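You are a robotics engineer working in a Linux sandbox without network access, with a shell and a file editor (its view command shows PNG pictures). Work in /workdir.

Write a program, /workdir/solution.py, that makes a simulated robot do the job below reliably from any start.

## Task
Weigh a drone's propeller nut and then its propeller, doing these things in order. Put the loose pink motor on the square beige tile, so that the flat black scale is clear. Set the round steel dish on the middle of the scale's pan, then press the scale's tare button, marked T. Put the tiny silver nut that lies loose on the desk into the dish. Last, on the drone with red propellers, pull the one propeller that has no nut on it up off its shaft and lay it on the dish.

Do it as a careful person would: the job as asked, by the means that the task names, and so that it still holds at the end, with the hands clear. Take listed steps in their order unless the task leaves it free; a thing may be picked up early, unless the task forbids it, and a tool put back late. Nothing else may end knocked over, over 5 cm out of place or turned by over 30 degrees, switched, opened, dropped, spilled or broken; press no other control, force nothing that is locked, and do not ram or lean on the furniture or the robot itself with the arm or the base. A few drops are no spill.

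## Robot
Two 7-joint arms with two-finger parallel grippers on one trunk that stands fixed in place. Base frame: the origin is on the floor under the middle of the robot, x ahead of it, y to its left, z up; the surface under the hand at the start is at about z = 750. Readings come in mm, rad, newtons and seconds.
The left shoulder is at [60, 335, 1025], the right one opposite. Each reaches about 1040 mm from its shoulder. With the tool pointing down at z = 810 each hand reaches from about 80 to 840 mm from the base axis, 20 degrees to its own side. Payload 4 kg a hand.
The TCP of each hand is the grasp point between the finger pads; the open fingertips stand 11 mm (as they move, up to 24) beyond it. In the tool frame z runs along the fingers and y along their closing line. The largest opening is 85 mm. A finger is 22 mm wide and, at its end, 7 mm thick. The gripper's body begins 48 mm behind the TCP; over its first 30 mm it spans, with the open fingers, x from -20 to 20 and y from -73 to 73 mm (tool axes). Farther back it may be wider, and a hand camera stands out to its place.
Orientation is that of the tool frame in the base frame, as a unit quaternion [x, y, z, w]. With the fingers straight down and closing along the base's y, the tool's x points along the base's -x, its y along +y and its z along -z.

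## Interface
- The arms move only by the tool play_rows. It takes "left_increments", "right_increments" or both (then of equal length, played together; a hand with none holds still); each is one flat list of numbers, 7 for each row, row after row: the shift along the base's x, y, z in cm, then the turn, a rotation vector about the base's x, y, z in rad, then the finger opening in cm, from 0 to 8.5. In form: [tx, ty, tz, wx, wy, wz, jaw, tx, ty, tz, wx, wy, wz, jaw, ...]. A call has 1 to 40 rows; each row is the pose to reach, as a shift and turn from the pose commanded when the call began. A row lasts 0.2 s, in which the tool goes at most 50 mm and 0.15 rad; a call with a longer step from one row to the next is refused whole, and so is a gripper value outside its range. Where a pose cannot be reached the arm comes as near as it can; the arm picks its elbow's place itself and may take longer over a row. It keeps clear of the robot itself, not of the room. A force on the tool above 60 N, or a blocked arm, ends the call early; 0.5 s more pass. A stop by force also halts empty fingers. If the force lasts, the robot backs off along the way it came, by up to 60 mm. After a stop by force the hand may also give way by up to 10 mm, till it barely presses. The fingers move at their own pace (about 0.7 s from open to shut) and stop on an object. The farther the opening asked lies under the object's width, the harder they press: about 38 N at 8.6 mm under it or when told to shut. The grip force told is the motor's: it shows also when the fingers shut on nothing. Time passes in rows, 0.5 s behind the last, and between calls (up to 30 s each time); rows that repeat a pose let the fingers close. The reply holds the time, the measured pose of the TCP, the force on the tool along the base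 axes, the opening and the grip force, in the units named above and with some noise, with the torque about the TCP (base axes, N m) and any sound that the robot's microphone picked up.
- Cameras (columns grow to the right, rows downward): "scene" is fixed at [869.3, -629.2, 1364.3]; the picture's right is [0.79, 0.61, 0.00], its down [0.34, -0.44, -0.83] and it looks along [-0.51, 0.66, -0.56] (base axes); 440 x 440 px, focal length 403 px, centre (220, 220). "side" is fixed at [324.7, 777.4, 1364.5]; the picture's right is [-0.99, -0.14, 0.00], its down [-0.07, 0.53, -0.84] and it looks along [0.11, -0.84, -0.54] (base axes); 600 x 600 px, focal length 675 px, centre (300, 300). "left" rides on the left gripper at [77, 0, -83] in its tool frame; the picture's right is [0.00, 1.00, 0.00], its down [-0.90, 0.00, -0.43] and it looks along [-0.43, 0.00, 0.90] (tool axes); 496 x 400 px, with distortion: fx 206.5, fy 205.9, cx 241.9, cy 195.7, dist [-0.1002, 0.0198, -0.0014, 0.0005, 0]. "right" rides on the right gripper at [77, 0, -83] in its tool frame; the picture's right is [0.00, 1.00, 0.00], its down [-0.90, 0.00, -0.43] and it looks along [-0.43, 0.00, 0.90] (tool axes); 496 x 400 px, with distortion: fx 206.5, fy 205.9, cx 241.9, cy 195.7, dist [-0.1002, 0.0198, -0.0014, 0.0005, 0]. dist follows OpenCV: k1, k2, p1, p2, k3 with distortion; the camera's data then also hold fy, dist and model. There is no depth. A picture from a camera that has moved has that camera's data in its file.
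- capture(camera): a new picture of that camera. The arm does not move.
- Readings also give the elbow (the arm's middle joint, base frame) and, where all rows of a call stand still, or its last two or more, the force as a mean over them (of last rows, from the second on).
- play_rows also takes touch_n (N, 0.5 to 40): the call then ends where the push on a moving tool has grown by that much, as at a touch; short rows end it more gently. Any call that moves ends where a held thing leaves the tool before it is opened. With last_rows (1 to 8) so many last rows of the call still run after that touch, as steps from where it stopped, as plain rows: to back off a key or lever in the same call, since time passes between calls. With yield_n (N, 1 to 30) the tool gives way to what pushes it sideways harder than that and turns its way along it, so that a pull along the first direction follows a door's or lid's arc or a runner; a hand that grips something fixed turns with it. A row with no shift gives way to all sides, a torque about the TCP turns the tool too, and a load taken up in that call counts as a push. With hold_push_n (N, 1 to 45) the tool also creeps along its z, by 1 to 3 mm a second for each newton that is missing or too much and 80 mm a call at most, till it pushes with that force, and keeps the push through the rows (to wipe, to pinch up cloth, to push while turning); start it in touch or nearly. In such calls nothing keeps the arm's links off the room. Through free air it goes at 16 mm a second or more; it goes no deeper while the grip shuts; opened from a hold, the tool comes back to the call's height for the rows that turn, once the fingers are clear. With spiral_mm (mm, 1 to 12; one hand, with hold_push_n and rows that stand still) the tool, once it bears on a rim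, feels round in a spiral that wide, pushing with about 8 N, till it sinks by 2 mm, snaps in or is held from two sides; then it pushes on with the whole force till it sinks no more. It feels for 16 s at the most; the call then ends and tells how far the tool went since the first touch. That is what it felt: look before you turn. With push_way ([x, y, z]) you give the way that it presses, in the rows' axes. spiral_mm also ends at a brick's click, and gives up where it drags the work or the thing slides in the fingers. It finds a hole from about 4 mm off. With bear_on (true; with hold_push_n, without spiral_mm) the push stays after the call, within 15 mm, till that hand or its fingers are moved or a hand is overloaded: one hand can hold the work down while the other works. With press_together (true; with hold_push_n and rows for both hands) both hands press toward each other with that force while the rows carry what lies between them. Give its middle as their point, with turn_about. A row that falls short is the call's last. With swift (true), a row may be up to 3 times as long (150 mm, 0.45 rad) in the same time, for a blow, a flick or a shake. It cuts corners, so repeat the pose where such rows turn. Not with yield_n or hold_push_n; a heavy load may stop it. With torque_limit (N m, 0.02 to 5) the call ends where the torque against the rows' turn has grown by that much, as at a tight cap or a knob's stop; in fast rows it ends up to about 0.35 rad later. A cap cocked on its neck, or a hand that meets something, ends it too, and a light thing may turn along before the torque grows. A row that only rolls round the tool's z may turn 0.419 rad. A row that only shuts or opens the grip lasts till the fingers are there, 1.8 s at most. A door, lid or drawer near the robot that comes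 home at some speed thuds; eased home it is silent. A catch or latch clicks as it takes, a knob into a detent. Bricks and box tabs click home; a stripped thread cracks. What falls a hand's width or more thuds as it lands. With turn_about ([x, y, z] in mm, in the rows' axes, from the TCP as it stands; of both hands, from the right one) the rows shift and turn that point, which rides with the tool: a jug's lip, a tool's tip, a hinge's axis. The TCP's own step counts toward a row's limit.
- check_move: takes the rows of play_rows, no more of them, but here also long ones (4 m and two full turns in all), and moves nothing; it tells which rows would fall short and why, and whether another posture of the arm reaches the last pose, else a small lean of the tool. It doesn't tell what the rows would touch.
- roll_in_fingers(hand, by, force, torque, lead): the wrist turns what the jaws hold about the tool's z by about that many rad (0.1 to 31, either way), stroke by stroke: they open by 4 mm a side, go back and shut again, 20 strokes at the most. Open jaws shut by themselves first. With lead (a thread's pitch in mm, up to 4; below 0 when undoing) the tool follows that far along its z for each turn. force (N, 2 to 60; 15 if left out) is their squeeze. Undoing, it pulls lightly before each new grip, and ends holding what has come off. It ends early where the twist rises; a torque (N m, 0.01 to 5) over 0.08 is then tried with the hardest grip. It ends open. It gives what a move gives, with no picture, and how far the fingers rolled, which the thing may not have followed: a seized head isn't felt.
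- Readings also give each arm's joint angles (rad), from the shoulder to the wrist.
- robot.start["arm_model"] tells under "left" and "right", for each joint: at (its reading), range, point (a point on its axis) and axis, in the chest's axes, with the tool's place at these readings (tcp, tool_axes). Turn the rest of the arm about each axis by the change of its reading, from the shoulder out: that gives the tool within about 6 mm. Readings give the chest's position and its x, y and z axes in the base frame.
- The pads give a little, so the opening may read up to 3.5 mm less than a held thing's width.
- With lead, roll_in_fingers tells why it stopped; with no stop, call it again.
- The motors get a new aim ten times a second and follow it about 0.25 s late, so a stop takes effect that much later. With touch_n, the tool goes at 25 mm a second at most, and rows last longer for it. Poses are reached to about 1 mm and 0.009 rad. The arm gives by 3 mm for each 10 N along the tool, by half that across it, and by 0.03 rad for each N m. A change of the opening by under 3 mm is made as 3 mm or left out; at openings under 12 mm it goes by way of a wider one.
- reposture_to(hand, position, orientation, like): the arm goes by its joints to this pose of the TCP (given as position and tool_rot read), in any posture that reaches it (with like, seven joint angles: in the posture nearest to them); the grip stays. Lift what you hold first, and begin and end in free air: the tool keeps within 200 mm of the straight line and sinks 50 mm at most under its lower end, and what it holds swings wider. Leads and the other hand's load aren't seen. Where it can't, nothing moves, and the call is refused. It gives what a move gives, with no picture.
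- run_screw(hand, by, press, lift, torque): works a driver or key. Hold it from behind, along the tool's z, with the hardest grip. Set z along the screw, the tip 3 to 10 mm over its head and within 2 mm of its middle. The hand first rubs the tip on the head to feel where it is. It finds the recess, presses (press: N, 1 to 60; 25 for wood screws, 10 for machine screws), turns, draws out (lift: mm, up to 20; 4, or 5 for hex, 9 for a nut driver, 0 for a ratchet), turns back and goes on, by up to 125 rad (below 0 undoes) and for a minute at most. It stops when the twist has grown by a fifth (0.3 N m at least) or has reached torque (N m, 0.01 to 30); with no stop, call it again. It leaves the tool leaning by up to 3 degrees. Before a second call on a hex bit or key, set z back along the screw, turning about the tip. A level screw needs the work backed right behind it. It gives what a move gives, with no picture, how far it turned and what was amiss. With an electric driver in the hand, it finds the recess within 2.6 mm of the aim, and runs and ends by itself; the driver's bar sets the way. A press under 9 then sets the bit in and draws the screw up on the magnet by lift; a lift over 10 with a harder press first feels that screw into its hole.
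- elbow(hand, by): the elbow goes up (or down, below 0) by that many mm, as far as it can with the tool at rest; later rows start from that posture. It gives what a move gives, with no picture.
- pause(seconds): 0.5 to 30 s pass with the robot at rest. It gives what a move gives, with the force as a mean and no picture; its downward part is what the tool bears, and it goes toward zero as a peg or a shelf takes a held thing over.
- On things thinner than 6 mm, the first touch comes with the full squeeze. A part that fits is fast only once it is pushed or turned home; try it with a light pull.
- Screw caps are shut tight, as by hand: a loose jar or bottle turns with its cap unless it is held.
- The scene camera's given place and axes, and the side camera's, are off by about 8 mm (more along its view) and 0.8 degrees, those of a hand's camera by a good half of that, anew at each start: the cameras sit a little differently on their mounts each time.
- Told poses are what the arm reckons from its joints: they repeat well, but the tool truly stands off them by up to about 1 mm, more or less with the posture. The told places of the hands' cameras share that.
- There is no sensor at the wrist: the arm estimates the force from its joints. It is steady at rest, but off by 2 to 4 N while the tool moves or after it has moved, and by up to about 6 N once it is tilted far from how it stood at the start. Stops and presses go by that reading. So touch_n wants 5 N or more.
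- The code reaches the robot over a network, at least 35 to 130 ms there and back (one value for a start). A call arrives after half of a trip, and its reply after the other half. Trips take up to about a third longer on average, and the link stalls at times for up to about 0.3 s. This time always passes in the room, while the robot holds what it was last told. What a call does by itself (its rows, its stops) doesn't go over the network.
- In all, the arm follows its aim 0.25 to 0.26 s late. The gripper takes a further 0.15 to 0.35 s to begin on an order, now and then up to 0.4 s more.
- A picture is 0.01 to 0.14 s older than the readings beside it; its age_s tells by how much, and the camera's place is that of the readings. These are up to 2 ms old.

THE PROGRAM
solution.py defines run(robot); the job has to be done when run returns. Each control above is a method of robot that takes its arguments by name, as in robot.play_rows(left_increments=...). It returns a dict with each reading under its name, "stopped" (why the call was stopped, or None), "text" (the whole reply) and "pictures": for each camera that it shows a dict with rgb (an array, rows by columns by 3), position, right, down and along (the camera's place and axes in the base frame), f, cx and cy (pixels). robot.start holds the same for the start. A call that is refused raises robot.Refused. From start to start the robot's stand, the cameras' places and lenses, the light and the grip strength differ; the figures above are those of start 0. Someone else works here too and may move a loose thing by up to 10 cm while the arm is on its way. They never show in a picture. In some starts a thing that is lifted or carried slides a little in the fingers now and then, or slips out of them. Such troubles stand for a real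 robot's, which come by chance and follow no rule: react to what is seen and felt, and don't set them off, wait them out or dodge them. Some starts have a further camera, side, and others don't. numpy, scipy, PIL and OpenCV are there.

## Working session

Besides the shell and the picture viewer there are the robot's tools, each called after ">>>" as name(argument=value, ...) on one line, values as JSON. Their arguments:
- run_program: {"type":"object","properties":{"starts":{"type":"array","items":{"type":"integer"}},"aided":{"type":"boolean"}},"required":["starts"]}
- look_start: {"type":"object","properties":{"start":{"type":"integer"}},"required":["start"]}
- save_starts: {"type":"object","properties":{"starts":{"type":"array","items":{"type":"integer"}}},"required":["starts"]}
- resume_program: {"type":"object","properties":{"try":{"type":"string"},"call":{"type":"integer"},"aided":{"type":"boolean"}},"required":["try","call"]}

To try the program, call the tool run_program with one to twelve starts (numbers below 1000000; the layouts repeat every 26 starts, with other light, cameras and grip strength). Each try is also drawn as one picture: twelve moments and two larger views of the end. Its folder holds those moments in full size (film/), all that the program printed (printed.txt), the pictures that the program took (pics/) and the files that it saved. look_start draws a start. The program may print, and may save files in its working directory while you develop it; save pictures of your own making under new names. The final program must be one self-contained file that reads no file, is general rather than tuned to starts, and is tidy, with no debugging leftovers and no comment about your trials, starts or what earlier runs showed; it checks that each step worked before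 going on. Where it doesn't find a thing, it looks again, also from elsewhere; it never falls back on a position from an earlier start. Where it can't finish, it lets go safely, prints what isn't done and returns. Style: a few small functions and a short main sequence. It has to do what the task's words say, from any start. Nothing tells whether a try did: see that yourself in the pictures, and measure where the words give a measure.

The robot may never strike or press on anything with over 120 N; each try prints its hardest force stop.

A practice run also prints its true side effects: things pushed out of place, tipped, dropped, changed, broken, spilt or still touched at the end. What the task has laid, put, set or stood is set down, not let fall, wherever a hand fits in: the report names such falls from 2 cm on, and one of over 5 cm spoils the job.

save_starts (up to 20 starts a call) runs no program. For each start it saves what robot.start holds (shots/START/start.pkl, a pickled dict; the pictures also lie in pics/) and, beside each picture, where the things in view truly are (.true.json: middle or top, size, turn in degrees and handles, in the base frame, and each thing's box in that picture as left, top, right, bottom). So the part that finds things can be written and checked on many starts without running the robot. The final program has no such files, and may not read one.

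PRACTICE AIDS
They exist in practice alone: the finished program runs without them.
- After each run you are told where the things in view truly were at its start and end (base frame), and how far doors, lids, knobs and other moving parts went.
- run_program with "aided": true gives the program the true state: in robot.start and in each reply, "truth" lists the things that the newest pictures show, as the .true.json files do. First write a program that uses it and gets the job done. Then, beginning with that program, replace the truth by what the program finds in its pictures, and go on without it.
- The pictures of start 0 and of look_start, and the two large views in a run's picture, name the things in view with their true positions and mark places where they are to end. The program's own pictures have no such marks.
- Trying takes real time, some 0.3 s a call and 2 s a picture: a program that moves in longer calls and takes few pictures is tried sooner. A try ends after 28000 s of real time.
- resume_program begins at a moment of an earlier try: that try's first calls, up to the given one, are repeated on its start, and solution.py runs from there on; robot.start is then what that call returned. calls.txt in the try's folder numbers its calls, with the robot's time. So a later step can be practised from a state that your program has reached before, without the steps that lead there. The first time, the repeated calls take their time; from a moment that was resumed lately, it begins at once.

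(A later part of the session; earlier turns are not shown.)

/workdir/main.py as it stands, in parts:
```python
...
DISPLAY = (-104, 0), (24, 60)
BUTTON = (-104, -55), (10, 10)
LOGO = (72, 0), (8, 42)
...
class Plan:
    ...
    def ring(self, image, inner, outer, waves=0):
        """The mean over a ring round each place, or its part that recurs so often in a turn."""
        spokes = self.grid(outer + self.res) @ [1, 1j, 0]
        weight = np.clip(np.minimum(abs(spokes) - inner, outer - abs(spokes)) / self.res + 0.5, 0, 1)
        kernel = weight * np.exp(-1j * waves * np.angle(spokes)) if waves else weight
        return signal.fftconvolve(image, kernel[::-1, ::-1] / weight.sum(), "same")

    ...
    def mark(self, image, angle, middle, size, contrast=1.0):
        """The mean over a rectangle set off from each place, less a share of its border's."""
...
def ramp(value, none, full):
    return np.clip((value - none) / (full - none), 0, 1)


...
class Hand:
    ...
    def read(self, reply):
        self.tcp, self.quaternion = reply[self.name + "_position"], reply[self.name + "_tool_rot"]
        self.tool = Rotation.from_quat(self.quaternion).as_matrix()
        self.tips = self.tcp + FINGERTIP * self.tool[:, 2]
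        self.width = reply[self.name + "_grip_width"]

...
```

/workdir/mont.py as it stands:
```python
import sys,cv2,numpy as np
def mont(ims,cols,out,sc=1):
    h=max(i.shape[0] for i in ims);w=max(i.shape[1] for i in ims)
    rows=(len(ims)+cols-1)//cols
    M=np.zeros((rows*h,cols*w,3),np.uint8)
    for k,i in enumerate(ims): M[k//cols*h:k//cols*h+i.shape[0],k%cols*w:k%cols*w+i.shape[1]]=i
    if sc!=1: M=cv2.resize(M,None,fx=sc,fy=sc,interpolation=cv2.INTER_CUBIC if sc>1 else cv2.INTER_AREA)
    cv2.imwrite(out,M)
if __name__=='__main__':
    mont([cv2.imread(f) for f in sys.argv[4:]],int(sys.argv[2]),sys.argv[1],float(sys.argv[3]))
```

```bash
cd /workdir && wc main.py && cat main.py | sed -n 1,420p
```

```text
  600  3505 27921 main.py
"""Weigh a drone's propeller nut and then its propeller.

Lengths are in mm and angles in degrees, in the base frame. Things are found
with the hand cameras, which are first calibrated against the desk.
"""
import contextlib
import itertools
from collections import namedtuple

import cv2
import numpy as np
from scipy import ndimage, signal
from scipy.optimize import least_squares
from scipy.spatial.transform import Rotation

UP = np.array([0.0, 0.0, 1.0])
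DESK = 750.0
CLEAR = DESK + 90           # fingertips this high pass over the low things
HIGH = DESK + 200           # and this high over the tall ones
FINGERTIP = 24.0            # beyond the TCP, with the fingers nearly shut
REACH_YAW, REACH_PITCH = 160, 28    # hand attitude that reaches the back of the desk
NEAR_YAW = 40               # and the one that keeps the wrist off the shoulder at its front
FRONT, BACK = 230, 550      # where the desk begins, and its back part with the tall things
SURE, FAINT = 0.68, 0.42    # likenesses of a thing in a picture
EASY_POSTURE = [0.0, 0.4, -0.3, 1.8, 0.0, 1.0, 1.0]    # joint angles far from their ends, in rad
TRIES = 8

# Marks on the scale as (middle, size), from the middle of its pan.
DISPLAY = (-104, 0), (24, 60)
BUTTON = (-104, -55), (10, 10)
LOGO = (72, 0), (8, 42)
DISH_RADIUS, DISH_RIM, DISH_FLOOR, DISH_SLOPE = 41.5, 24, 7, 22

# Fingertip places and attitudes from which the left hand surveys the desk.
SURVEY = [((470, 150, 990), (0, 15, 0)), ((430, 260, 960), (40, 0, -20)),
          ((560, 150, 1040), (80, 20, 20)), ((400, 200, 950), (120, 0, -15)),
          ((650, 60, 970), (160, 28, 0)), ((370, 170, 960), (160, 10, 0))]

Thing = namedtuple("Thing", "pos angle score fallen", defaults=[False])
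Kind = namedtuple("Kind", "name likeness radius heights res look decoys fallen", defaults=[(), None])
Grasp = namedtuple("Grasp", "offset tool way opening squeeze widths rise carry final", defaults=[None])


class Unfinished(Exception):
    """A step of the job cannot be completed."""


# ---------------------------------------------------------------- geometry

def turned(angle, x, y=0.0):
    """The level vector (x, y), turned about the vertical."""
    return Rotation.from_euler("z", angle, degrees=True).apply([x, y, 0.0])


def apart(a, b):
    return float(np.linalg.norm((a - b)[:2]))


def attitude(yaw, pitch=0.0, roll=0.0):
    """Tool axes; at zero the fingers point down and the camera is on the robot's side."""
    turn = Rotation.from_euler("ZYX", [yaw, pitch, roll], degrees=True)
    return turn.as_matrix() @ np.diag([-1.0, 1.0, -1.0])


def meet(eye_a, ray_a, eye_b, ray_b):
    """Where rays a come nearest to rays b, and by how much they miss."""
    base, normal = eye_b - eye_a, np.cross(ray_a, ray_b)
    size = np.linalg.norm(normal, axis=-1) + 1e-9
    depth = (np.cross(base, ray_b) * normal).sum(-1) / size ** 2
    return eye_a + ray_a * depth[..., None], abs(normal @ base) / size


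# ---------------------------------------------------------------- cameras

class View:
    """A hand camera's picture with the place it was taken from."""

    def __init__(self, picture, hand):
        self.rgb = np.ascontiguousarray(picture["rgb"], np.uint8)
        self.lens = np.array([[picture["f"], 0, picture["cx"]],
                              [0, picture.get("fy", picture["f"]), picture["cy"]], [0, 0, 1]])
        self.dist = np.array(picture.get("dist", np.zeros(5)), float)
        self.tips, self.tool, self.width = hand.tips, hand.tool, hand.width
        self.told_eye = hand.tips + hand.tool @ hand.mount
        self.told_axes = np.column_stack([picture[k] for k in ("right", "down", "along")])
        self.correct(hand.trim)
        colours = self.rgb.reshape(-1, 3).astype(np.float32)
        greys = colours[(np.ptp(colours, axis=1) < 0.22 * colours.max(1)) & (colours.min(1) > 40)]
        cast = greys.mean(0) if len(greys) else np.ones(3, np.float32)
        self.balanced = self.rgb * (cast.mean() / cast)

    def correct(self, trim):
        """Shift and turn the camera on its mount."""
        self.eye = self.told_eye + self.told_axes @ trim[:3]
        self.axes = self.told_axes @ Rotation.from_rotvec(trim[3:], degrees=True).as_matrix()

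    def colours(self, points):
        """The colours seen at a grid of points; NaN outside the picture and behind the hand."""
        rays = (points - self.eye).astype(np.float32)
        x, y, z = np.moveaxis(rays @ self.axes, -1, 0)
        x, y = x / np.maximum(z, 1), y / np.maximum(z, 1)
        k1, k2, p1, p2, k3 = self.dist
        r = x * x + y * y
        gain = 1 + r * (k1 + r * (k2 + r * k3))
        col = (x * gain + 2 * p1 * x * y + p2 * (r + 2 * x * x)) * self.lens[0, 0] + self.lens[0, 2]
        row = (y * gain + 2 * p2 * x * y + p1 * (r + 2 * y * y)) * self.lens[1, 1] + self.lens[1, 2]
        eye, rays = (self.eye - self.tips) @ self.tool, rays @ self.tool
        at_hand = eye + rays * (14 - eye[0]) / np.minimum(rays[..., :1], -1e-3)
        behind_finger = (at_hand[..., 2] < 0) & (abs(at_hand[..., 1]) > 0.3 * self.width)
        row[behind_finger | (at_hand[..., 2] < -58)] = -9
        return cv2.remap(self.balanced, col.astype(np.float32), row.astype(np.float32),
                         cv2.INTER_LINEAR, borderValue=(np.nan,) * 3)


def matched_rays(views):
    """For each pair of views, the camera-frame rays to the desk features they share."""
    features = []
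    for view in views:
        grey = cv2.cvtColor(view.rgb, cv2.COLOR_RGB2GRAY)
        keys, looks = cv2.SIFT_create(1500, contrastThreshold=0.02).detectAndCompute(grey, None)
        pixels = np.array([key.pt for key in keys]) - 0.25
        flat = cv2.undistortPoints(pixels[:, None], view.lens, view.dist)[:, 0]
        rays = np.c_[flat, np.ones(len(flat))]
        features.append((rays / np.linalg.norm(rays, axis=1, keepdims=True), looks))
    for i, j in itertools.combinations(range(len(views)), 2):
        pairs = cv2.BFMatcher().knnMatch(features[i][1], features[j][1], k=2)
        good = [best for best, second in pairs if best.distance < 0.8 * second.distance]
        a = features[i][0][[m.queryIdx for m in good]]
        b = features[j][0][[m.trainIdx for m in good]]
        points, miss = meet(views[i].eye, a @ views[i].axes.T, views[j].eye, b @ views[j].axes.T)
        keep = (miss < 20) & (abs(points[:, 2] - DESK) < 90)
        yield views[i], a[keep], views[j], b[keep]


def calibrate(views):
    """The correction of the camera's mount that makes the views agree."""
    matches = list(matched_rays(views))
    spread = np.r_[4, 4, 4, 0.6, 0.6, 0.6, np.tile([0.25] * 3 + [0.07] * 3, len(views))]

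    def misfit(trims, tolerance):
        for view, jitter in zip(views, trims[6:].reshape(-1, 6)):
            view.correct(trims[:6] + jitter)
        errors = []
        for one, a, other, b in matches:
            a, b, base = a @ one.axes.T, b @ other.axes.T, other.eye - one.eye
            lever = np.linalg.norm(np.c_[np.cross(a, base), np.cross(b, base)], axis=1)
            errors.append(np.cross(a, b) @ base / lever / tolerance)
        errors = np.concatenate(errors)
        return np.r_[np.sign(errors) * np.sqrt(np.log1p(errors ** 2)), trims / spread]

    trims = np.zeros(len(spread))
    for tolerance in (0.01, 0.002):
        trims = least_squares(misfit, trims, x_scale=spread, args=(tolerance,), max_nfev=30).x
    for view in views:
        view.correct(trims[:6])
    return trims[:6]


# ---------------------------------------------------------------- recognising things

class Plan:
    """A level plane as seen from straight above, merged from one or more views."""

    def __init__(self, views, centre, reach, res):
        self.res = res
        self.points = centre + self.grid(reach)
        seen = np.ma.masked_invalid([view.colours(self.points) for view in views])
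        rgb = np.ma.median(seen, axis=0).filled(80).astype(np.float32)
        self.bright, self.tint = rgb.mean(2), np.ptp(rgb, axis=2)
        self.red = (rgb[..., 0] - rgb[..., 1]) / (rgb.max(2) + 20)

    def grid(self, reach):
        steps = np.arange(-int(reach / self.res), int(reach / self.res) + 1) * self.res
        return np.dstack(np.meshgrid(steps, steps, [0], indexing="ij"))

    def ring(self, image, inner, outer, waves=0):
        """The mean over a ring round each place, or its part that recurs so often in a turn."""
        spokes = self.grid(outer + self.res) @ [1, 1j, 0]
        weight = np.clip(np.minimum(abs(spokes) - inner, outer - abs(spokes)) / self.res + 0.5, 0, 1)
        kernel = weight * np.exp(-1j * waves * np.angle(spokes)) if waves else weight
        return signal.fftconvolve(image, kernel[::-1, ::-1] / weight.sum(), "same")

    def edges(self, image):
        """The squared slope as a complex number, which is alike for both senses of an edge."""
        dx, dy = np.gradient(cv2.GaussianBlur(image, None, 0.7 / self.res), self.res)
        return (dx + 1j * dy) ** 2

    def roundness(self, edges, radius):
        """How much of a circle round each place is an edge."""
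        return self.ring(edges / (abs(edges) + 10), radius - 1, radius + 1, waves=2).real

    def mark(self, image, angle, middle, size, contrast=1.0):
        """The mean over a rectangle set off from each place, less a share of its border's."""
        shift = np.rint(turned(angle, *middle) / self.res).astype(int)
        offsets = self.grid(max(size) / 2 + 12) + shift * self.res
        offsets = offsets @ np.c_[turned(angle, 1), turned(angle, 0, 1)] - middle
        beyond = (abs(offsets) - np.divide(size, 2)).max(2)
        inside = ramp(beyond, self.res, -self.res)
        border = ramp(beyond - 6, self.res, -self.res) - inside
        mean = cv2.filter2D(image, -1, inside / inside.sum() - contrast * border / border.sum())
        return np.roll(np.maximum(mean, 0), -shift[:2], (0, 1))

    def best_turn(self, likeness, step):
        """For each place the highest likeness over all angles, and that angle."""
        best, angles = np.zeros((2, *self.bright.shape))
        for angle in np.arange(-180, 180, step):
            score = likeness(angle)
            angles[score > best] = angle
            best = np.maximum(best, score)
        return best, angles


def ramp(value, none, full):
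    return np.clip((value - none) / (full - none), 0, 1)


def like_scale(plan):
    """A display, a button and a logo at their distances from the pan."""
    def likeness(angle):
        marks = [plan.mark(plan.bright, angle, *part) / 85 for part in (DISPLAY, BUTTON, LOGO)]
        return np.prod(marks, axis=0) ** (2 / 3)

    return plan.best_turn(likeness, plan.res)


def like_tile(plan):
    """A pale patch 100 mm wide."""
    pale = ramp(plan.bright - plan.tint, 120, 160)
    return plan.ring(pale, 40, 54) - 2 * plan.ring(pale, 68, 80), 0


def like_dish(plan):
    """A circular rim round bright metal."""
    metal = ramp(plan.ring(plan.bright - plan.tint, 0, 38), 50, 90)
    return plan.roundness(plan.edges(plan.bright), DISH_RADIUS) * metal, 0


def like_motor(plan):
    """A pink disc with six slots and no propeller blades on it."""
    pink = ramp(plan.ring(plan.red, 6, 18), -0.04, 0.025) * ramp(plan.ring(plan.bright, 0, 14), 50, 80)
    bare = ramp(abs(plan.ring(plan.red, 8, 25, waves=3)), 0.06, 0.025)
    disc = plan.roundness(plan.edges(plan.bright) + plan.edges(600 * plan.red), 14.4)
    variance = plan.ring(plan.bright ** 2, 7, 11) - plan.ring(plan.bright, 7, 11) ** 2
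    slots = ramp(abs(plan.ring(plan.bright, 7, 11, waves=6)) / (np.sqrt(abs(variance)) + 5), 0.2, 0.4)
    return (0.75 * disc + 0.35 * slots) * pink * bare, 0


def like_fallen_motor(plan):
    """A pink bar with a bright shaft on one side, a red mount and a dark foot on the other."""
    red = ramp(ndimage.grey_closing(plan.red, round(14 / plan.res)), 0.04, 0.12)
    pink, metal = red * ramp(plan.bright, 80, 120), ramp(plan.bright - plan.tint, 90, 170)
    dark = ramp(plan.bright + plan.tint, 200, 120)

    def likeness(angle):
        bell = plan.mark(pink, angle, (0, 0), (13, 28), contrast=0.8)
        shaft = plan.mark(metal, angle, (16, 0), (10, 3), contrast=0.2)
        mount = ramp(plan.mark(plan.red, angle, (-9, 0), (4, 16), contrast=0), 0.1, 0.35)
        foot = plan.mark(dark, angle, (-16, 0), (6, 13), contrast=0)
        return 2.5 * bell ** 2 * np.sqrt(shaft) * mount * foot

    return plan.best_turn(likeness, 5)


def like_nut(plan):
    """A small colourless ring round a bore or, however it lies, a speck on a wide plain ground."""
    edges = plan.edges(plan.bright)
    detail = np.sqrt(abs(edges))
    alone = ramp(plan.ring(detail, 0, 6) / (plan.ring(detail, 8.5, 13) + 0.5), 1, 3.5)
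    ring = 0.65 * plan.roundness(edges, 5.8) + 0.35 * plan.roundness(edges, 2)
    bore = ramp(plan.ring(plan.bright, 3, 5) - ndimage.minimum_filter(plan.bright, 5), -15, 10)
    speck = ramp(plan.ring(detail ** 2, 2, 6) / (plan.ring(detail ** 2, 9, 22) + 2), 10, 26)
    likeness = np.maximum(ring * bore * alone, speck * (0.6 + 0.3 * ring))
    return likeness * ramp(plan.ring(plan.tint, 0, 20), 40, 20), 0


def like_propeller(plan):
    """Three reddish blades round a hub that is red up to its bore, so has no nut on it."""
    blades = plan.ring(np.clip(plan.red, -0.1, 0.4), 16, 55, waves=3)
    once, twice, thrice = (abs(plan.ring(plan.red, 7, 14, waves)) for waves in (1, 2, 3))
    threefold = ramp(abs(blades), 0, 0.025) * ramp(thrice / (once + twice + 0.01), 0.2, 0.9)
    hub = plan.ring(plan.red, 3, 6.5)
    bore = ramp(hub - plan.ring(plan.red, 0, 2), -0.25, 0.15)
    return hub / 0.6 * bore * threefold, -np.angle(blades, deg=True) / 3


SCALE = Kind("scale", like_scale, radius=145, heights=[18], res=1.5, look=(250, 0.35))
TILE = Kind("tile", like_tile, radius=85, heights=[6], res=1.0, look=(320, 0.35))
FALLEN = Kind("motor", like_fallen_motor, radius=30, heights=[22], res=0.8, look=(220, 0))
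MOTOR = Kind("motor", like_motor, radius=25, heights=[21, 27, 39], res=0.5, look=(220, 0), fallen=FALLEN)
DISH = Kind("dish", like_dish, radius=50, heights=[24, 42], res=0.5, look=(220, 0))
NUT = Kind("nut", like_nut, radius=25, heights=[4, 22, 29], res=0.5, look=(190, 0))
PROPELLER = Kind("propeller", like_propeller, radius=65, heights=[8, 26, 40], res=0.5, look=(180, 0))


def likely_places(kind, views, centre, reach):
    """Where a thing may be within reach of centre, the best place first."""
    fallen = likely_places(kind.fallen, views, centre, reach) if kind.fallen else []
    things = [thing._replace(fallen=True) for thing in fallen]
    for height in kind.heights:
        middle = np.r_[centre[:2], DESK + height]
        plan = Plan(views, middle, reach + kind.radius, kind.res * (1 if reach < 200 else 2))
        score, angle = np.broadcast_arrays(*kind.likeness(plan))
        peaks = (score == ndimage.maximum_filter(score, 15)) & (score > 0.2)
        peaks &= (abs(plan.points - middle).max(2) <= reach) & (plan.points[..., 0] > FRONT)
        for decoy in kind.decoys:
            peaks &= np.linalg.norm((plan.points - decoy)[..., :2], axis=2) > 16
        things += map(Thing, plan.points[peaks], angle[peaks], score[peaks])
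    things = sorted(things, key=lambda thing: apart(thing.pos, centre) / 1000 - thing.score)[:20]
    return [a for i, a in enumerate(things) if all(apart(a.pos, b.pos) > 30 for b in things[:i])]


def lettering(scale):
    """The places of the signs on the scale, some of which look like a nut."""
    return [scale.pos + turned(scale.angle, x, y + share * width)
            for (x, y), (_, width) in (DISPLAY, BUTTON, LOGO) for share in (-0.3, 0, 0.3)]


def reads_zero(view, scale):
    """Whether the display's text has shrunk to the width of "0 g"."""
    (x, _), across = DISPLAY[0], np.arange(-26, 27)
    points = [[scale.pos + turned(scale.angle, x + up, y) for y in across] for up in range(-7, 8)]
    bright = view.colours(np.array(points)).mean(2)
    ink = across[bright.min(0) < 0.7 * np.percentile(bright, 80)]
    return len(ink) > 10 and abs(ink).max() < 17


# ---------------------------------------------------------------- the hands

class Hand:
    """One arm, moved by the place of its fingertips."""

    def __init__(self, robot, name):
        self.robot, self.name = robot, name
        self.side = 1 if name == "left" else -1
        self.read(robot.start)
        self.jaw, self.trim, self.views = 85.0, np.zeros(6), []
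        self.mount = (robot.start["pictures"][name]["position"] - self.tips) @ self.tool

    def read(self, reply):
        self.tcp, self.quaternion = reply[self.name + "_position"], reply[self.name + "_tool_rot"]
        self.tool = Rotation.from_quat(self.quaternion).as_matrix()
        self.tips = self.tcp + FINGERTIP * self.tool[:, 2]
        self.width = reply[self.name + "_grip_width"]

    def rows(self, tips, tool, step=40.0, rest=0):
        """A straight line to a pose, step mm a row, and some rows at rest there."""
        shift = tips - self.tips - FINGERTIP * (tool - self.tool)[:, 2]
        turn = Rotation.from_matrix(tool @ self.tool.T).as_rotvec()
        count = max(np.linalg.norm(shift) / step, np.linalg.norm(turn) / 0.13)
        count = min(int(count) + 1, 40 - rest)
        shares = np.minimum(np.arange(1, count + rest + 1) / count, 1)
        rows = [(*shift * share / 10, *turn * share, self.jaw / 10) for share in shares]
        return {self.name + "_increments": np.ravel(rows).tolist()}

    def reaches(self, tips, tool):
        return "fall short" not in self.robot.check_move(**self.rows(tips, tool))["text"]

    def move(self, tips, tool=None, step=40.0, rest=0, **options):
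        """Go in a straight line; True unless the move was stopped."""
        rows = self.rows(tips, self.tool if tool is None else tool, step, rest)
        reply = self.robot.play_rows(**rows, **options)
        self.read(reply)
        return not reply["stopped"]

    def touch(self, tips, tool=None, force=7.0):
        """Creep toward a place; True if something was met on the way."""
        return not self.move(tips, tool, step=1.5, touch_n=force)

    def grip(self, jaw):
        self.jaw = jaw
        self.move(self.tips, rest=2)

    def travel(self, tips, tool):
        """Go up, across and down, by feel when low; True if nothing was in the way."""
        level = max(self.tips[2], tips[2], HIGH if apart(tips, self.tips) > 130 else CLEAR)
        if level > self.tips[2] + 3:
            self.move(np.r_[self.tips[:2], level])
        guard = {"touch_n": 12} if level < HIGH else {}
        free = self.move(np.r_[tips[:2], level], tool, rest=1, **guard)
        if free and level > tips[2] + 3:
            free = self.move(tips, tool, rest=1, touch_n=12)
        return free

    def park(self):
        """Go out of the way and unwind the arm there."""
        self.travel(np.array([420, 400 * self.side, HIGH + 60]), attitude(120 * self.side))
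        with contextlib.suppress(self.robot.Refused):
            self.read(self.robot.reposture_to(hand=self.name, position=self.tcp,
                                              orientation=self.quaternion, like=EASY_POSTURE))

    def look(self):
        self.view = View(self.robot.capture(camera=self.name)["pictures"][self.name], self)
        return self.view

    def look_down(self, spot, height, aslant):
        """A picture from above a spot, or aslant from the robot's side."""
        far = spot[0] > BACK
        yaw, pitch = (REACH_YAW, REACH_PITCH) if far else (NEAR_YAW, 5 - 40 * aslant)
        tool = attitude(yaw * self.side, pitch)
        tips = spot + height * np.array([-aslant, 0, 1]) - tool @ self.mount
        self.jaw = 85.0
        self.travel(np.r_[tips[:2], HIGH] if far else tips, tool)
        return self.look()

    def survey(self):
        """Picture the desk from several sides and calibrate the camera on those views."""
        self.move(np.r_[self.tips[:2], max(self.tips[2], HIGH)])
        self.jaw, self.views = 85.0, []
        for (x, y, z), (yaw, pitch, roll) in SURVEY:
            tool = attitude(yaw * self.side, pitch, roll * self.side)
            self.move(np.array([x, y * self.side, z]), tool, rest=1)
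            self.views.append(self.look())
        self.trim = calibrate(self.views)


# ---------------------------------------------------------------- finding things

def leads(hand, kind, last):
    """Places worth a close look: the last one or the survey's best, then more from new surveys."""
    def surveyed(count):
```

```bash
cd /workdir && cat main.py | sed -n 421,1000p; cat dbg.py; cat summ.py
```

```text
        area = (np.array([400, 100 * hand.side, DESK]), 420) if last is None else (last, 260)
        return [thing.pos for thing in likely_places(kind, hand.views, *area)[:count]]

    yield from surveyed(1) if last is None else [last]
    for count in 2, 4:
        hand.survey()
        yield from surveyed(count)


def locate(hand, kind, last=None):
    """Find a thing and measure it from close by. Where it is expected, a faint likeness will do."""
    def convincing(thing):
        return thing.score > (FAINT if last is not None and apart(thing.pos, last) < 12 else SURE)

    for place in leads(hand, kind, last):
        for _ in range(3):
            view = hand.look_down(place, *kind.look)
            thing = next(filter(convincing, likely_places(kind, [view], place, 110)), None)
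            if thing is None:
                break
            if apart(thing.pos, place) < 8:
                return thing
            place = thing.pos
    raise Unfinished(f"the {kind.name} was not found")


# ---------------------------------------------------------------- moving things

def motor_grasps(motor):
    """Round the bell, leaning so that after a swing the hand reaches the back of the desk."""
    for yaw in (REACH_YAW, 130) if motor.pos[0] > BACK else (70, 10, 110):
        yield Grasp(-12 * UP, attitude(yaw, REACH_PITCH), UP, opening=60, squeeze=20,
                    widths=(24, 33), rise=11, carry=44, final=attitude(REACH_YAW, REACH_PITCH))


def fallen_motor_grasp(motor):
    """Across the bell with the camera over the shaft; at the back, leaning to the arm's own side."""
    lean = attitude(130, 20 * ramp(motor.pos[0] - BACK, 0, 70)) @ attitude(130).T
    return Grasp(turned(motor.angle, 2) - 10 * UP, lean @ attitude(motor.angle + 180), UP,
                 opening=37, squeeze=20, widths=(24, 33), rise=0, carry=44)


def dish_grasps(dish):
    """By its sloping wall."""
    for yaw in 170, 110, 50:
        tool = attitude(yaw, 0, DISH_SLOPE)
        yield Grasp(turned(yaw - 90, DISH_RADIUS - 6.5) - 12 * UP, tool, -tool[:, 2],
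                    opening=28, squeeze=0, widths=(3, 11), rise=3, carry=55)


def nut_grasps(nut):
    """From straight above."""
    for yaw in -90, -135, -180, -45:
        yield Grasp(0 * UP, attitude(yaw), UP,
                    opening=24, squeeze=4.5, widths=(6.2, 13), rise=1.5, carry=50)


def propeller_grasps(propeller):
    """By its hub, with the fingers on either side of one blade."""
    for yaw in propeller.angle % 60 - np.array([120, 180, 240]):
        blade = yaw if round((yaw - propeller.angle) / 60) % 2 == 0 else yaw + 180
        yield Grasp(turned(blade, 9.5) - 8 * UP, attitude(yaw), UP,
                    opening=22, squeeze=9, widths=(11.5, 17), rise=2, carry=66)


def choose(hand, thing, grasps, misses):
    """A grasp that the arm can reach, another one after each miss."""
    within_reach = [g for g in grasps(thing) if hand.reaches(thing.pos + g.offset, g.tool)]
    if not within_reach:
        raise Unfinished("it lies out of reach")
    return within_reach[misses % len(within_reach)]


def pick(hand, kind, thing, grasp, recheck):
    """Feel down to what the thing rests on, grip it and lift it; True if it is held."""
    tips = thing.pos + grasp.offset
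    hand.jaw = grasp.opening
    above = tips + grasp.way * (DESK + grasp.carry + 10 - tips[2]) / grasp.way[2]
    if not hand.travel(above, grasp.tool):
        return False
    if recheck and not any(t.score > FAINT for t in likely_places(kind, [hand.look()], thing.pos, 5)):
        return False
    hand.touch(tips - grasp.way * (tips[2] - DESK + 8), grasp.tool)
    hand.move(hand.tips + grasp.rise * grasp.way, grasp.tool)
    hand.grip(grasp.squeeze)
    if not holds(hand, grasp):
        return False
    hand.move(np.r_[hand.tips[:2], DESK + grasp.carry], grasp.tool, step=5)
    return holds(hand, grasp)


def holds(hand, grasp):
    return grasp.widths[0] < hand.width < grasp.widths[1]


def set_down(hand, grasp):
    """Lower what is held until it sinks no further, and let go."""
    height, bottom, tool = np.inf, np.r_[hand.tips[:2], DESK - 5], hand.tool
    while holds(hand, grasp) and hand.tips[2] < height - 3:
        height = hand.tips[2]
        hand.touch(bottom, tool)
    hand.grip(grasp.opening)
    hand.move(hand.tips + 60 * grasp.way, step=15)


def stand_up(hand, motor):
    """Put the fallen motor on its foot, on the scale, where there is room to tip it; gives its place."""
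    pan, grasp = locate(hand, SCALE).pos, fallen_motor_grasp(motor)
    hand.move(hand.tips, attitude(REACH_YAW))
    try:
        if not pick(hand, FALLEN, motor, grasp, recheck=False):
            return motor.pos
        for yaw, pitch in (REACH_YAW, 0), (60, 0), (60, 70):
            hand.move(pan + 30 * UP, attitude(yaw, pitch), step=25)
        return pan + 21 * UP
    finally:
        set_down(hand, grasp)


def transfer(hand, kind, grasps, onto, tolerance, goal=None):
    """Put a thing on the middle of another, until it is seen there; gives its place."""
    last, misses = None, 0
    for tries_left in range(TRIES, -1, -1):
        goal = locate(hand, onto, goal).pos
        thing = locate(hand, kind, last)
        if apart(thing.pos, goal) < tolerance and not thing.fallen:
            return thing.pos
        if not tries_left:
            raise Unfinished(f"the {kind.name} could not be put on the {onto.name}")
        if thing.fallen:
            last = stand_up(hand, thing)
            continue
        misses = misses + 1 if last is not None and apart(thing.pos, last) < 4 else 0
        grasp = choose(hand, thing, grasps, misses)
        try:
            if pick(hand, kind, thing, grasp, recheck=not misses):
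                above = np.r_[(goal + grasp.offset)[:2], DESK + grasp.carry]
                hand.move(above, grasp.final, step=25, rest=1)
            last = np.r_[(hand.tips - grasp.offset)[:2], DESK + kind.heights[-1]]
        finally:
            set_down(hand, grasp)


def tare(hand, pan):
    """Press the button marked T, until the display shows zero."""
    scale = locate(hand, SCALE, pan)
    for attempt in range(TRIES):
        button, tool = scale.pos + turned(scale.angle, *BUTTON[0]), attitude(REACH_YAW)
        hand.jaw = 0.0
        if hand.travel(button + 15 * UP, tool):
            hand.touch(button - 8 * UP, tool, force=9 + attempt)
            hand.move(button + 15 * UP, tool)
        scale = locate(hand, SCALE, scale.pos)
        if reads_zero(hand.view, scale):
            return scale
    raise Unfinished("the scale does not show zero")


def run(robot):
    left, right = Hand(robot, "left"), Hand(robot, "right")
    to_do = ["motor on the tile", "dish on the scale", "tare", "nut in the dish", "propeller on the dish"]
    try:
        right.park()
        left.park()
        left.survey()
        transfer(left, MOTOR, motor_grasps, TILE, 20)
        to_do.pop(0)
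        dish = transfer(left, DISH, dish_grasps, SCALE, 8)
        to_do.pop(0)
        scale = tare(left, dish)
        to_do.pop(0)
        left.park()
        right.survey()
        transfer(right, NUT._replace(decoys=lettering(scale)), nut_grasps, DISH, 30, dish)
        to_do.pop(0)
        transfer(right, PROPELLER, propeller_grasps, DISH, 15, dish)
    except (Unfinished, robot.Refused) as reason:
        print(f"Not done: {', '.join(to_do)} ({reason}).")
    left.park()
    right.park()


# ---- development logging
import pickle as _pk
_LOG=[]; _OUT=open('out.txt','w'); _LAST={}
np.set_printoptions(precision=1,suppress=True,linewidth=200)
def _p(*a): print(*a,file=_OUT,flush=True)
_NAMES={'spare 2306 motor':'motor','parts dish':'dish','propeller nut':'nut','red nose starboard propeller':'prop','kitchen scale pan':'pan','ceramic charging tile':'tile','red drone nose starboard motor':'shaft'}
def _truth(r):
    for t in r.get('truth',[]):
        n=_NAMES.get(t['name']);c=t.get('centre',t.get('top'))
        if not n or (n=='nut' and c[2]>790 and c[1]<-190): continue
        s=(c,t.get('yaw'),t.get('tilt'))
        if _LAST.get(n)!=s: _LAST[n]=s;_p('      TRUE',n,*s)
class _Spy:
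    def __init__(s,r): s.r=r;s.start=r.start;s.Refused=r.Refused;s.n=0;_truth(r.start)
    def __getattr__(s,name):
        def f(**k):
            r=getattr(s.r,name)(**k);s.n+=1;s.last=r
            if name=='play_rows':
                h='left' if 'left_increments' in k else 'right'
                _p(' ',s.n,h[0],r['time_s'],r[h+'_position'],'d',np.array(k[h+'_increments'][-7:-4])*10,'w',r[h+'_grip_width'],r[h+'_finger_force'],'Fz',r[h+'_wrist_force'][2],'J',np.array(r[h+'_joint angles']),'E',np.array(r[h+'_elbow']).round(),*[l[:130] if 'reach' in l else l[:75] for l in r['text'].split('\n') if not l.startswith(('left_','right_','chest','time_s','left joints','right joints'))])
            if name=='reposture_to': _p('  REPOSTURE',r['time_s'],k['hand'],r[k['hand']+'_joint angles'],r['stopped'])
            if name=='check_move': _p('  CHECK',r['text'][:150])
            _truth(r)
            return r
        return f
_look=Hand.look
def _look2(s,tag=''):
    v=_look(s);r=s.robot.last
    _LOG.append(dict(pic=r['pictures'][s.name],tips=s.tips,tool=s.tool,mount=s.mount,trim=s.trim,name=s.name,width=s.width,truth=r.get('truth'),tag=tag));_p('  look',len(_LOG)-1,v.eye)
    return v
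Hand.look=_look2
_lp=likely_places
def likely_places(kind,views,centre,reach):
    r=_lp(kind,views,centre,reach)
    if kind is FALLEN: return r
    if len(views)==1: _LOG[-1]['tag']=kind.name
    _p('  SEE',kind.name,len(views),' | '.join(f'{t.score:.2f} {t.pos} {t.angle:.0f} {"F"*t.fallen}' for t in r[:4]));return r
_rz=reads_zero
def reads_zero(*a):
    r=_rz(*a);_p('  ZERO',r);return r
_DROP=False
_done=[];_mv=Hand.move
def _move(s,tips,tool=None,step=40.,rest=0,**k):
    if _DROP and step==25 and _done.count(s.jaw)<_DROP.get(s.jaw,0) and rest==1:
        _done.append(s.jaw);rng=np.random.default_rng(int(abs(s.trim[0])*1e4)+int(s.jaw)+len(_done))
        d=(tips-s.tips);n=int(np.linalg.norm(d)/step)+1;m=int(rng.integers(max(n-10,0) if s.jaw==20 else 0,max(n-1,1)));j=s.jaw
        rows=[v for i in range(1,min(m+4,n)+1) for v in (*(d*i/n/10),0,0,0,(j if i<=m else s.width+12)/10)]
        _p('  DROPTEST',m,n)
        s.read(s.robot.play_rows(**{s.name+'_increments':[float(v) for v in rows]}));s.grip(j);return False
    return _mv(s,tips,tool,step,rest,**k)
Hand.move=_move
_run=run
def run(robot):
    try: _run(_Spy(robot))
    finally: _pk.dump(_LOG,open('log.pkl','wb'))
import sys,re
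for d in sys.argv[1:]:
    print('==',d);o=[];fin={}
    L=open(d+'/out.txt').read().split('\n');pw=None
    for l in L:
        if 'SEE' in l:
            m=re.match(r'\s+SEE (\w+) (\d) ?([\d.]+)?',l);o.append(f"{m[1][:4]}{'*' if m[2]!='1' else ''}:{(m[3] or '-').lstrip('0')}")
        elif 'ZERO' in l or 'DROP' in l:o.append(l.strip())
        elif 'TRUE' in l: fin[l.split()[1]]=l.split(None,2)[2]
        elif ' w ' in l:
            m=re.search(r' w ([\d.]+) ([\d.]+)',l);w,f=float(m[1]),float(m[2])
            if 'd [0. 0. 0.]' in l and pw and w<pw-3: o.append(f'GRIP({w},{f:.0f}N)')
            if 'left the tool' in l:o.append('LOST#'+l.split()[0])
            for h in re.findall(r'heard: (\w+)',l):o.append('<'+h+'>')
            pw=w
    print(' '.join(o))
    if fin: print('   ',{k:v for k,v in fin.items() if k in('prop','motor','nut','dish')})
```

```bash
cd /workdir && cat t15.py; echo ------; cat t16.py; echo -----; cat t14.py; echo ----; cat ld.py; ls runs | tail -40
```

```text
from ld import *
import multiprocessing as mp, os
cv2.setNumThreads(1)
def tile2(plan):
    grey = plan.bright - plan.tint
    palest = ndimage.maximum_filter(plan.ring(grey, 30, 48), round(180 / plan.res))
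    pale = ramp(grey / np.maximum(palest, 90), 0.62, 0.82)
    return plan.ring(pale, 40, 54) - 2 * plan.ring(pale, 68, 80), 0
def one(d):
    L=pickle.load(open(d+'/log.pkl','rb'));V=load(d);out=[]
    idx=[i for i,v in enumerate(V) if v.tag=='tile']
    c=V[idx[0]].T['tile']
    for g in .7,.85,1,1.15,1.3:
        def mk(i):
            e=L[i];pic=dict(e['pic']);pic['rgb']=np.clip(np.array(pic['rgb'],np.float32)*g,0,255).astype(np.uint8)
            return View(pic,types.SimpleNamespace(tips=e['tips'],tool=e['tool'],mount=e['mount'],trim=L[idx[0]]['trim'],width=e.get('width',85)))
        for name,k in ('old',TILE),('new',TILE._replace(likeness=tile2)):
            for w,vs,cc,re in [('survey',[mk(i) for i in range(6)],np.array([400,100,750.]),420),('close',[mk(idx[0])],c,110),('close',[mk(idx[-1])],c,110)]:
                r=likely_places(k,vs,cc,re);t=[x for x in r if apart(x.pos,c)<12];f=[x.score for x in r if apart(x.pos,c)>=12]
                out.append((name,w,g,t[0].score if t else 0,apart(t[0].pos,c) if t else 0,max(f+[0]),d))
    return out
with mp.Pool(2) as p: R=sum(p.map(one,sys.argv[1:]),[])
for key in sorted({r[:3] for r in R}):
    q=[r for r in R if r[:3]==key];s=sorted(r[3] for r in q)
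    print(key,'true min %.2f 2nd %.2f err %.1f false %.2f'%(s[0],s[1],max(r[4] for r in q),max(r[5] for r in q)),min(q,key=lambda r:r[3])[-1])
------
from ld import *
import multiprocessing as mp, os
cv2.setNumThreads(1)
def scale2(plan):
    shade=np.log(plan.bright+30)
    def likeness(angle):
        marks = [plan.mark(shade, angle, *part) / 0.55 for part in (DISPLAY, BUTTON, LOGO)]
        return np.prod(marks, axis=0) ** (2 / 3)
    return plan.best_turn(likeness, plan.res)
def one(d):
    L=pickle.load(open(d+'/log.pkl','rb'));V=load(d);out=[]
    idx=[i for i,v in enumerate(V) if v.tag=='scale']
    c=V[idx[0]].T['pan']
    for g in .75,1:
        def mk(i):
            e=L[i];pic=dict(e['pic']);pic['rgb']=np.clip(np.array(pic['rgb'],np.float32)*g,0,255).astype(np.uint8)
            return View(pic,types.SimpleNamespace(tips=e['tips'],tool=e['tool'],mount=e['mount'],trim=L[idx[0]]['trim'],width=e.get('width',85)))
        for name,k in ('old',SCALE),('new',SCALE._replace(likeness=scale2)):
            for w,vs,cc,re in [('survey',[mk(i) for i in range(6)],np.array([400,100,750.]),420),('close',[mk(idx[1])],c,110)]:
                if name=='old' and g!=1: continue
                r=likely_places(k,vs,cc,re);t=[x for x in r if apart(x.pos,c)<12];f=[x.score for x in r if apart(x.pos,c)>=12]
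                out.append((name,w,g,t[0].score if t else 0,apart(t[0].pos,c) if t else 0,max(f+[0]),d))
    return out
with mp.Pool(2) as p: R=sum(p.map(one,sys.argv[1:]),[])
np.set_printoptions(precision=2)
for key in sorted({r[:3] for r in R}):
    q=[r for r in R if r[:3]==key]
    print(key,'true',np.array([r[3] for r in q]),'err %.1f'%max(r[4] for r in q),'false',np.array([r[5] for r in q]))
-----
from ld import *
import multiprocessing as mp, collections, os
cv2.setNumThreads(1)
K={'tile':(TILE,'tile'),'motor':(MOTOR,'motor'),'dish':(DISH,'dish'),'scale':(SCALE,'pan'),'nut':(NUT,'nut'),'propeller':(PROPELLER,'prop')}
rng=np.random.default_rng(0)
P={'same':lambda x:x,'x.7':lambda x:x*.7,'x.85':lambda x:x*.85,'x1.15':lambda x:x*1.15,'x1.3':lambda x:x*1.3,'warm':lambda x:x*[1.07,1,.92],'cold':lambda x:x*[.92,1,1.07],'blur':lambda x:cv2.GaussianBlur(x,None,.7),'grain':lambda x:x+rng.normal(0,4,x.shape)}
def one(d):
    L=pickle.load(open(d+'/log.pkl','rb'));V=load(d);out=[]
    for i,(e,v) in enumerate(zip(L,V)):
        if v.tag not in ONLY or K[v.tag][1] not in v.T: continue
        k,n=K[v.tag];c=v.T[n];k=k._replace(fallen=None)
        base=likely_places(k,[v],c,25)
        if not base or base[0].score<.6: continue
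        for pn,f in P.items():
            pic=dict(e['pic']);pic['rgb']=np.clip(f(np.array(pic['rgb'],np.float32)),0,255).astype(np.uint8)
            w=View(pic,types.SimpleNamespace(tips=e['tips'],tool=e['tool'],mount=e['mount'],trim=e['trim'],width=e['width']))
            r=[t for t in likely_places(k,[w],c,25)]
            out.append((v.tag+('' if e['width']>80 else '-re'),pn,r[0].score if r else 0,apart(r[0].pos,base[0].pos) if r else 0,d[5:],i))
    return out
ONLY=sys.argv[1].split(',') if sys.argv[1]!='all' else list(K)
with mp.Pool(os.cpu_count()) as p: R=sum(p.map(one,sys.argv[2:]),[])
for k in sorted({r[0] for r in R}):
    print(f'{k:13}',*[f"{pn}:{min(r[2] for r in R if r[:2]==(k,pn)):.2f}/{max(r[3] for r in R if r[:2]==(k,pn)):.0f}" for pn in P],len([r for r in R if r[:2]==(k,'same')]))
----
import pickle,types,numpy as np,cv2,glob,sys,importlib
from mont import mont
np.set_printoptions(precision=1,suppress=True,linewidth=200)
import main as M
from main import *
NAMES={'spare 2306 motor':'motor','parts dish':'dish','propeller nut':'nut','red nose starboard propeller':'prop','kitchen scale pan':'pan','ceramic charging tile':'tile','red drone nose starboard motor':'shaft'}
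def load(d):
    L=pickle.load(open(d+'/log.pkl','rb'));tr={}
    for e in L: tr[e['name']]=e['trim']
    V=[];T={}
    for e in L:
        v=View(e['pic'],types.SimpleNamespace(tips=e['tips'],tool=e['tool'],mount=e['mount'],trim=tr[e['name']],width=e.get('width',85)))
        v.tag=e['tag'];v.name=e['name'];T=dict(T)
        for t in (e['truth'] or [])[::-1]:
            n=NAMES.get(t['name']);c=t.get('centre',t.get('top'))
            if not n or (n=='nut' and c[2]>790 and c[1]<-140): continue
            T[n]=np.array(c,float)
        v.T=T;V.append(v)
    for v in V[::-1]:
        for k in T: v.T.setdefault(k,T[k])
        T=v.T
    return V
def bgr(im,size=None):
    im=np.clip(im,0,255).astype(np.uint8)
    if im.ndim==2: im=np.dstack([im]*3)
    im=np.ascontiguousarray(im[...,::-1])
    return im if size is None else cv2.resize(im,(size,size),interpolation=cv2.INTER_CUBIC)
def top(v,c,reach,res):
    st=np.arange(-round(reach/res),round(reach/res)+1)*res
    return np.nan_to_num(v.colours(c+np.dstack(np.meshgrid(st,st,[0],indexing='ij'))),nan=80)
015_start22
016_start18
016_start20
016_start21
016_start22
017_start23
017_start24
017_start25
017_start26
018_start19
019_start19
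020_start23
020_start24
020_start27
020_start28
021_start23
021_start27
021_start28
021_start29
022_start2
023_start20
023_start27
023_start28
024_start26
024_start28
025_start30
025_start31
025_start32
025_start33
025_start34
025_start35
026_start28
026_start29
026_start31
026_start36
026_start37
026_start38
027_start29
027_start37
027_start39
```

```bash
cd /workdir && cp main.py main_v4.py && python - <<'E'
s=open('main.py').read()
s=s.replace('''    """A pale patch 100 mm wide."""
    pale = ramp(plan.bright - plan.tint, 120, 160)
''','''    """A patch 100 mm wide, paler than all that is near it."""
    grey = plan.bright - plan.tint
    palest = ndimage.maximum_filter(plan.ring(grey, 30, 48), round(180 / plan.res))
    pale = ramp(grey / np.maximum(palest, 90), 0.62, 0.82)
''')
s=s.replace('''    def likeness(angle):
        marks = [plan.mark(plan.bright, angle, *part) / 85 for part in (DISPLAY, BUTTON, LOGO)]
''','''    shade = np.log(plan.bright + 30)

    def likeness(angle):
        marks = [plan.mark(shade, angle, *part) / 0.52 for part in (DISPLAY, BUTTON, LOGO)]
''')
s=s.replace("np.array([120, 180, 240])","np.array([120, 180, 60])")
open('main.py','w').write(s)
E
diff main.py main_v4.py; (cat main.py; cat dbg.py) > solution.py; python -c "import ast;ast.parse(open('solution.py').read())"
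```

```text
219,220d218
<     shade = np.log(plan.bright + 30)
< 
222c220
<         marks = [plan.mark(shade, angle, *part) / 0.52 for part in (DISPLAY, BUTTON, LOGO)]
---
>         marks = [plan.mark(plan.bright, angle, *part) / 85 for part in (DISPLAY, BUTTON, LOGO)]
229,232c227,228
<     """A patch 100 mm wide, paler than all that is near it."""
<     grey = plan.bright - plan.tint
<     palest = ndimage.maximum_filter(plan.ring(grey, 30, 48), round(180 / plan.res))
<     pale = ramp(grey / np.maximum(palest, 90), 0.62, 0.82)
---
>     """A pale patch 100 mm wide."""
>     pale = ramp(plan.bright - plan.tint, 120, 160)
484c480
<     for yaw in propeller.angle % 60 - np.array([120, 180, 60]):
---
>     for yaw in propeller.angle % 60 - np.array([120, 180, 240]):
```

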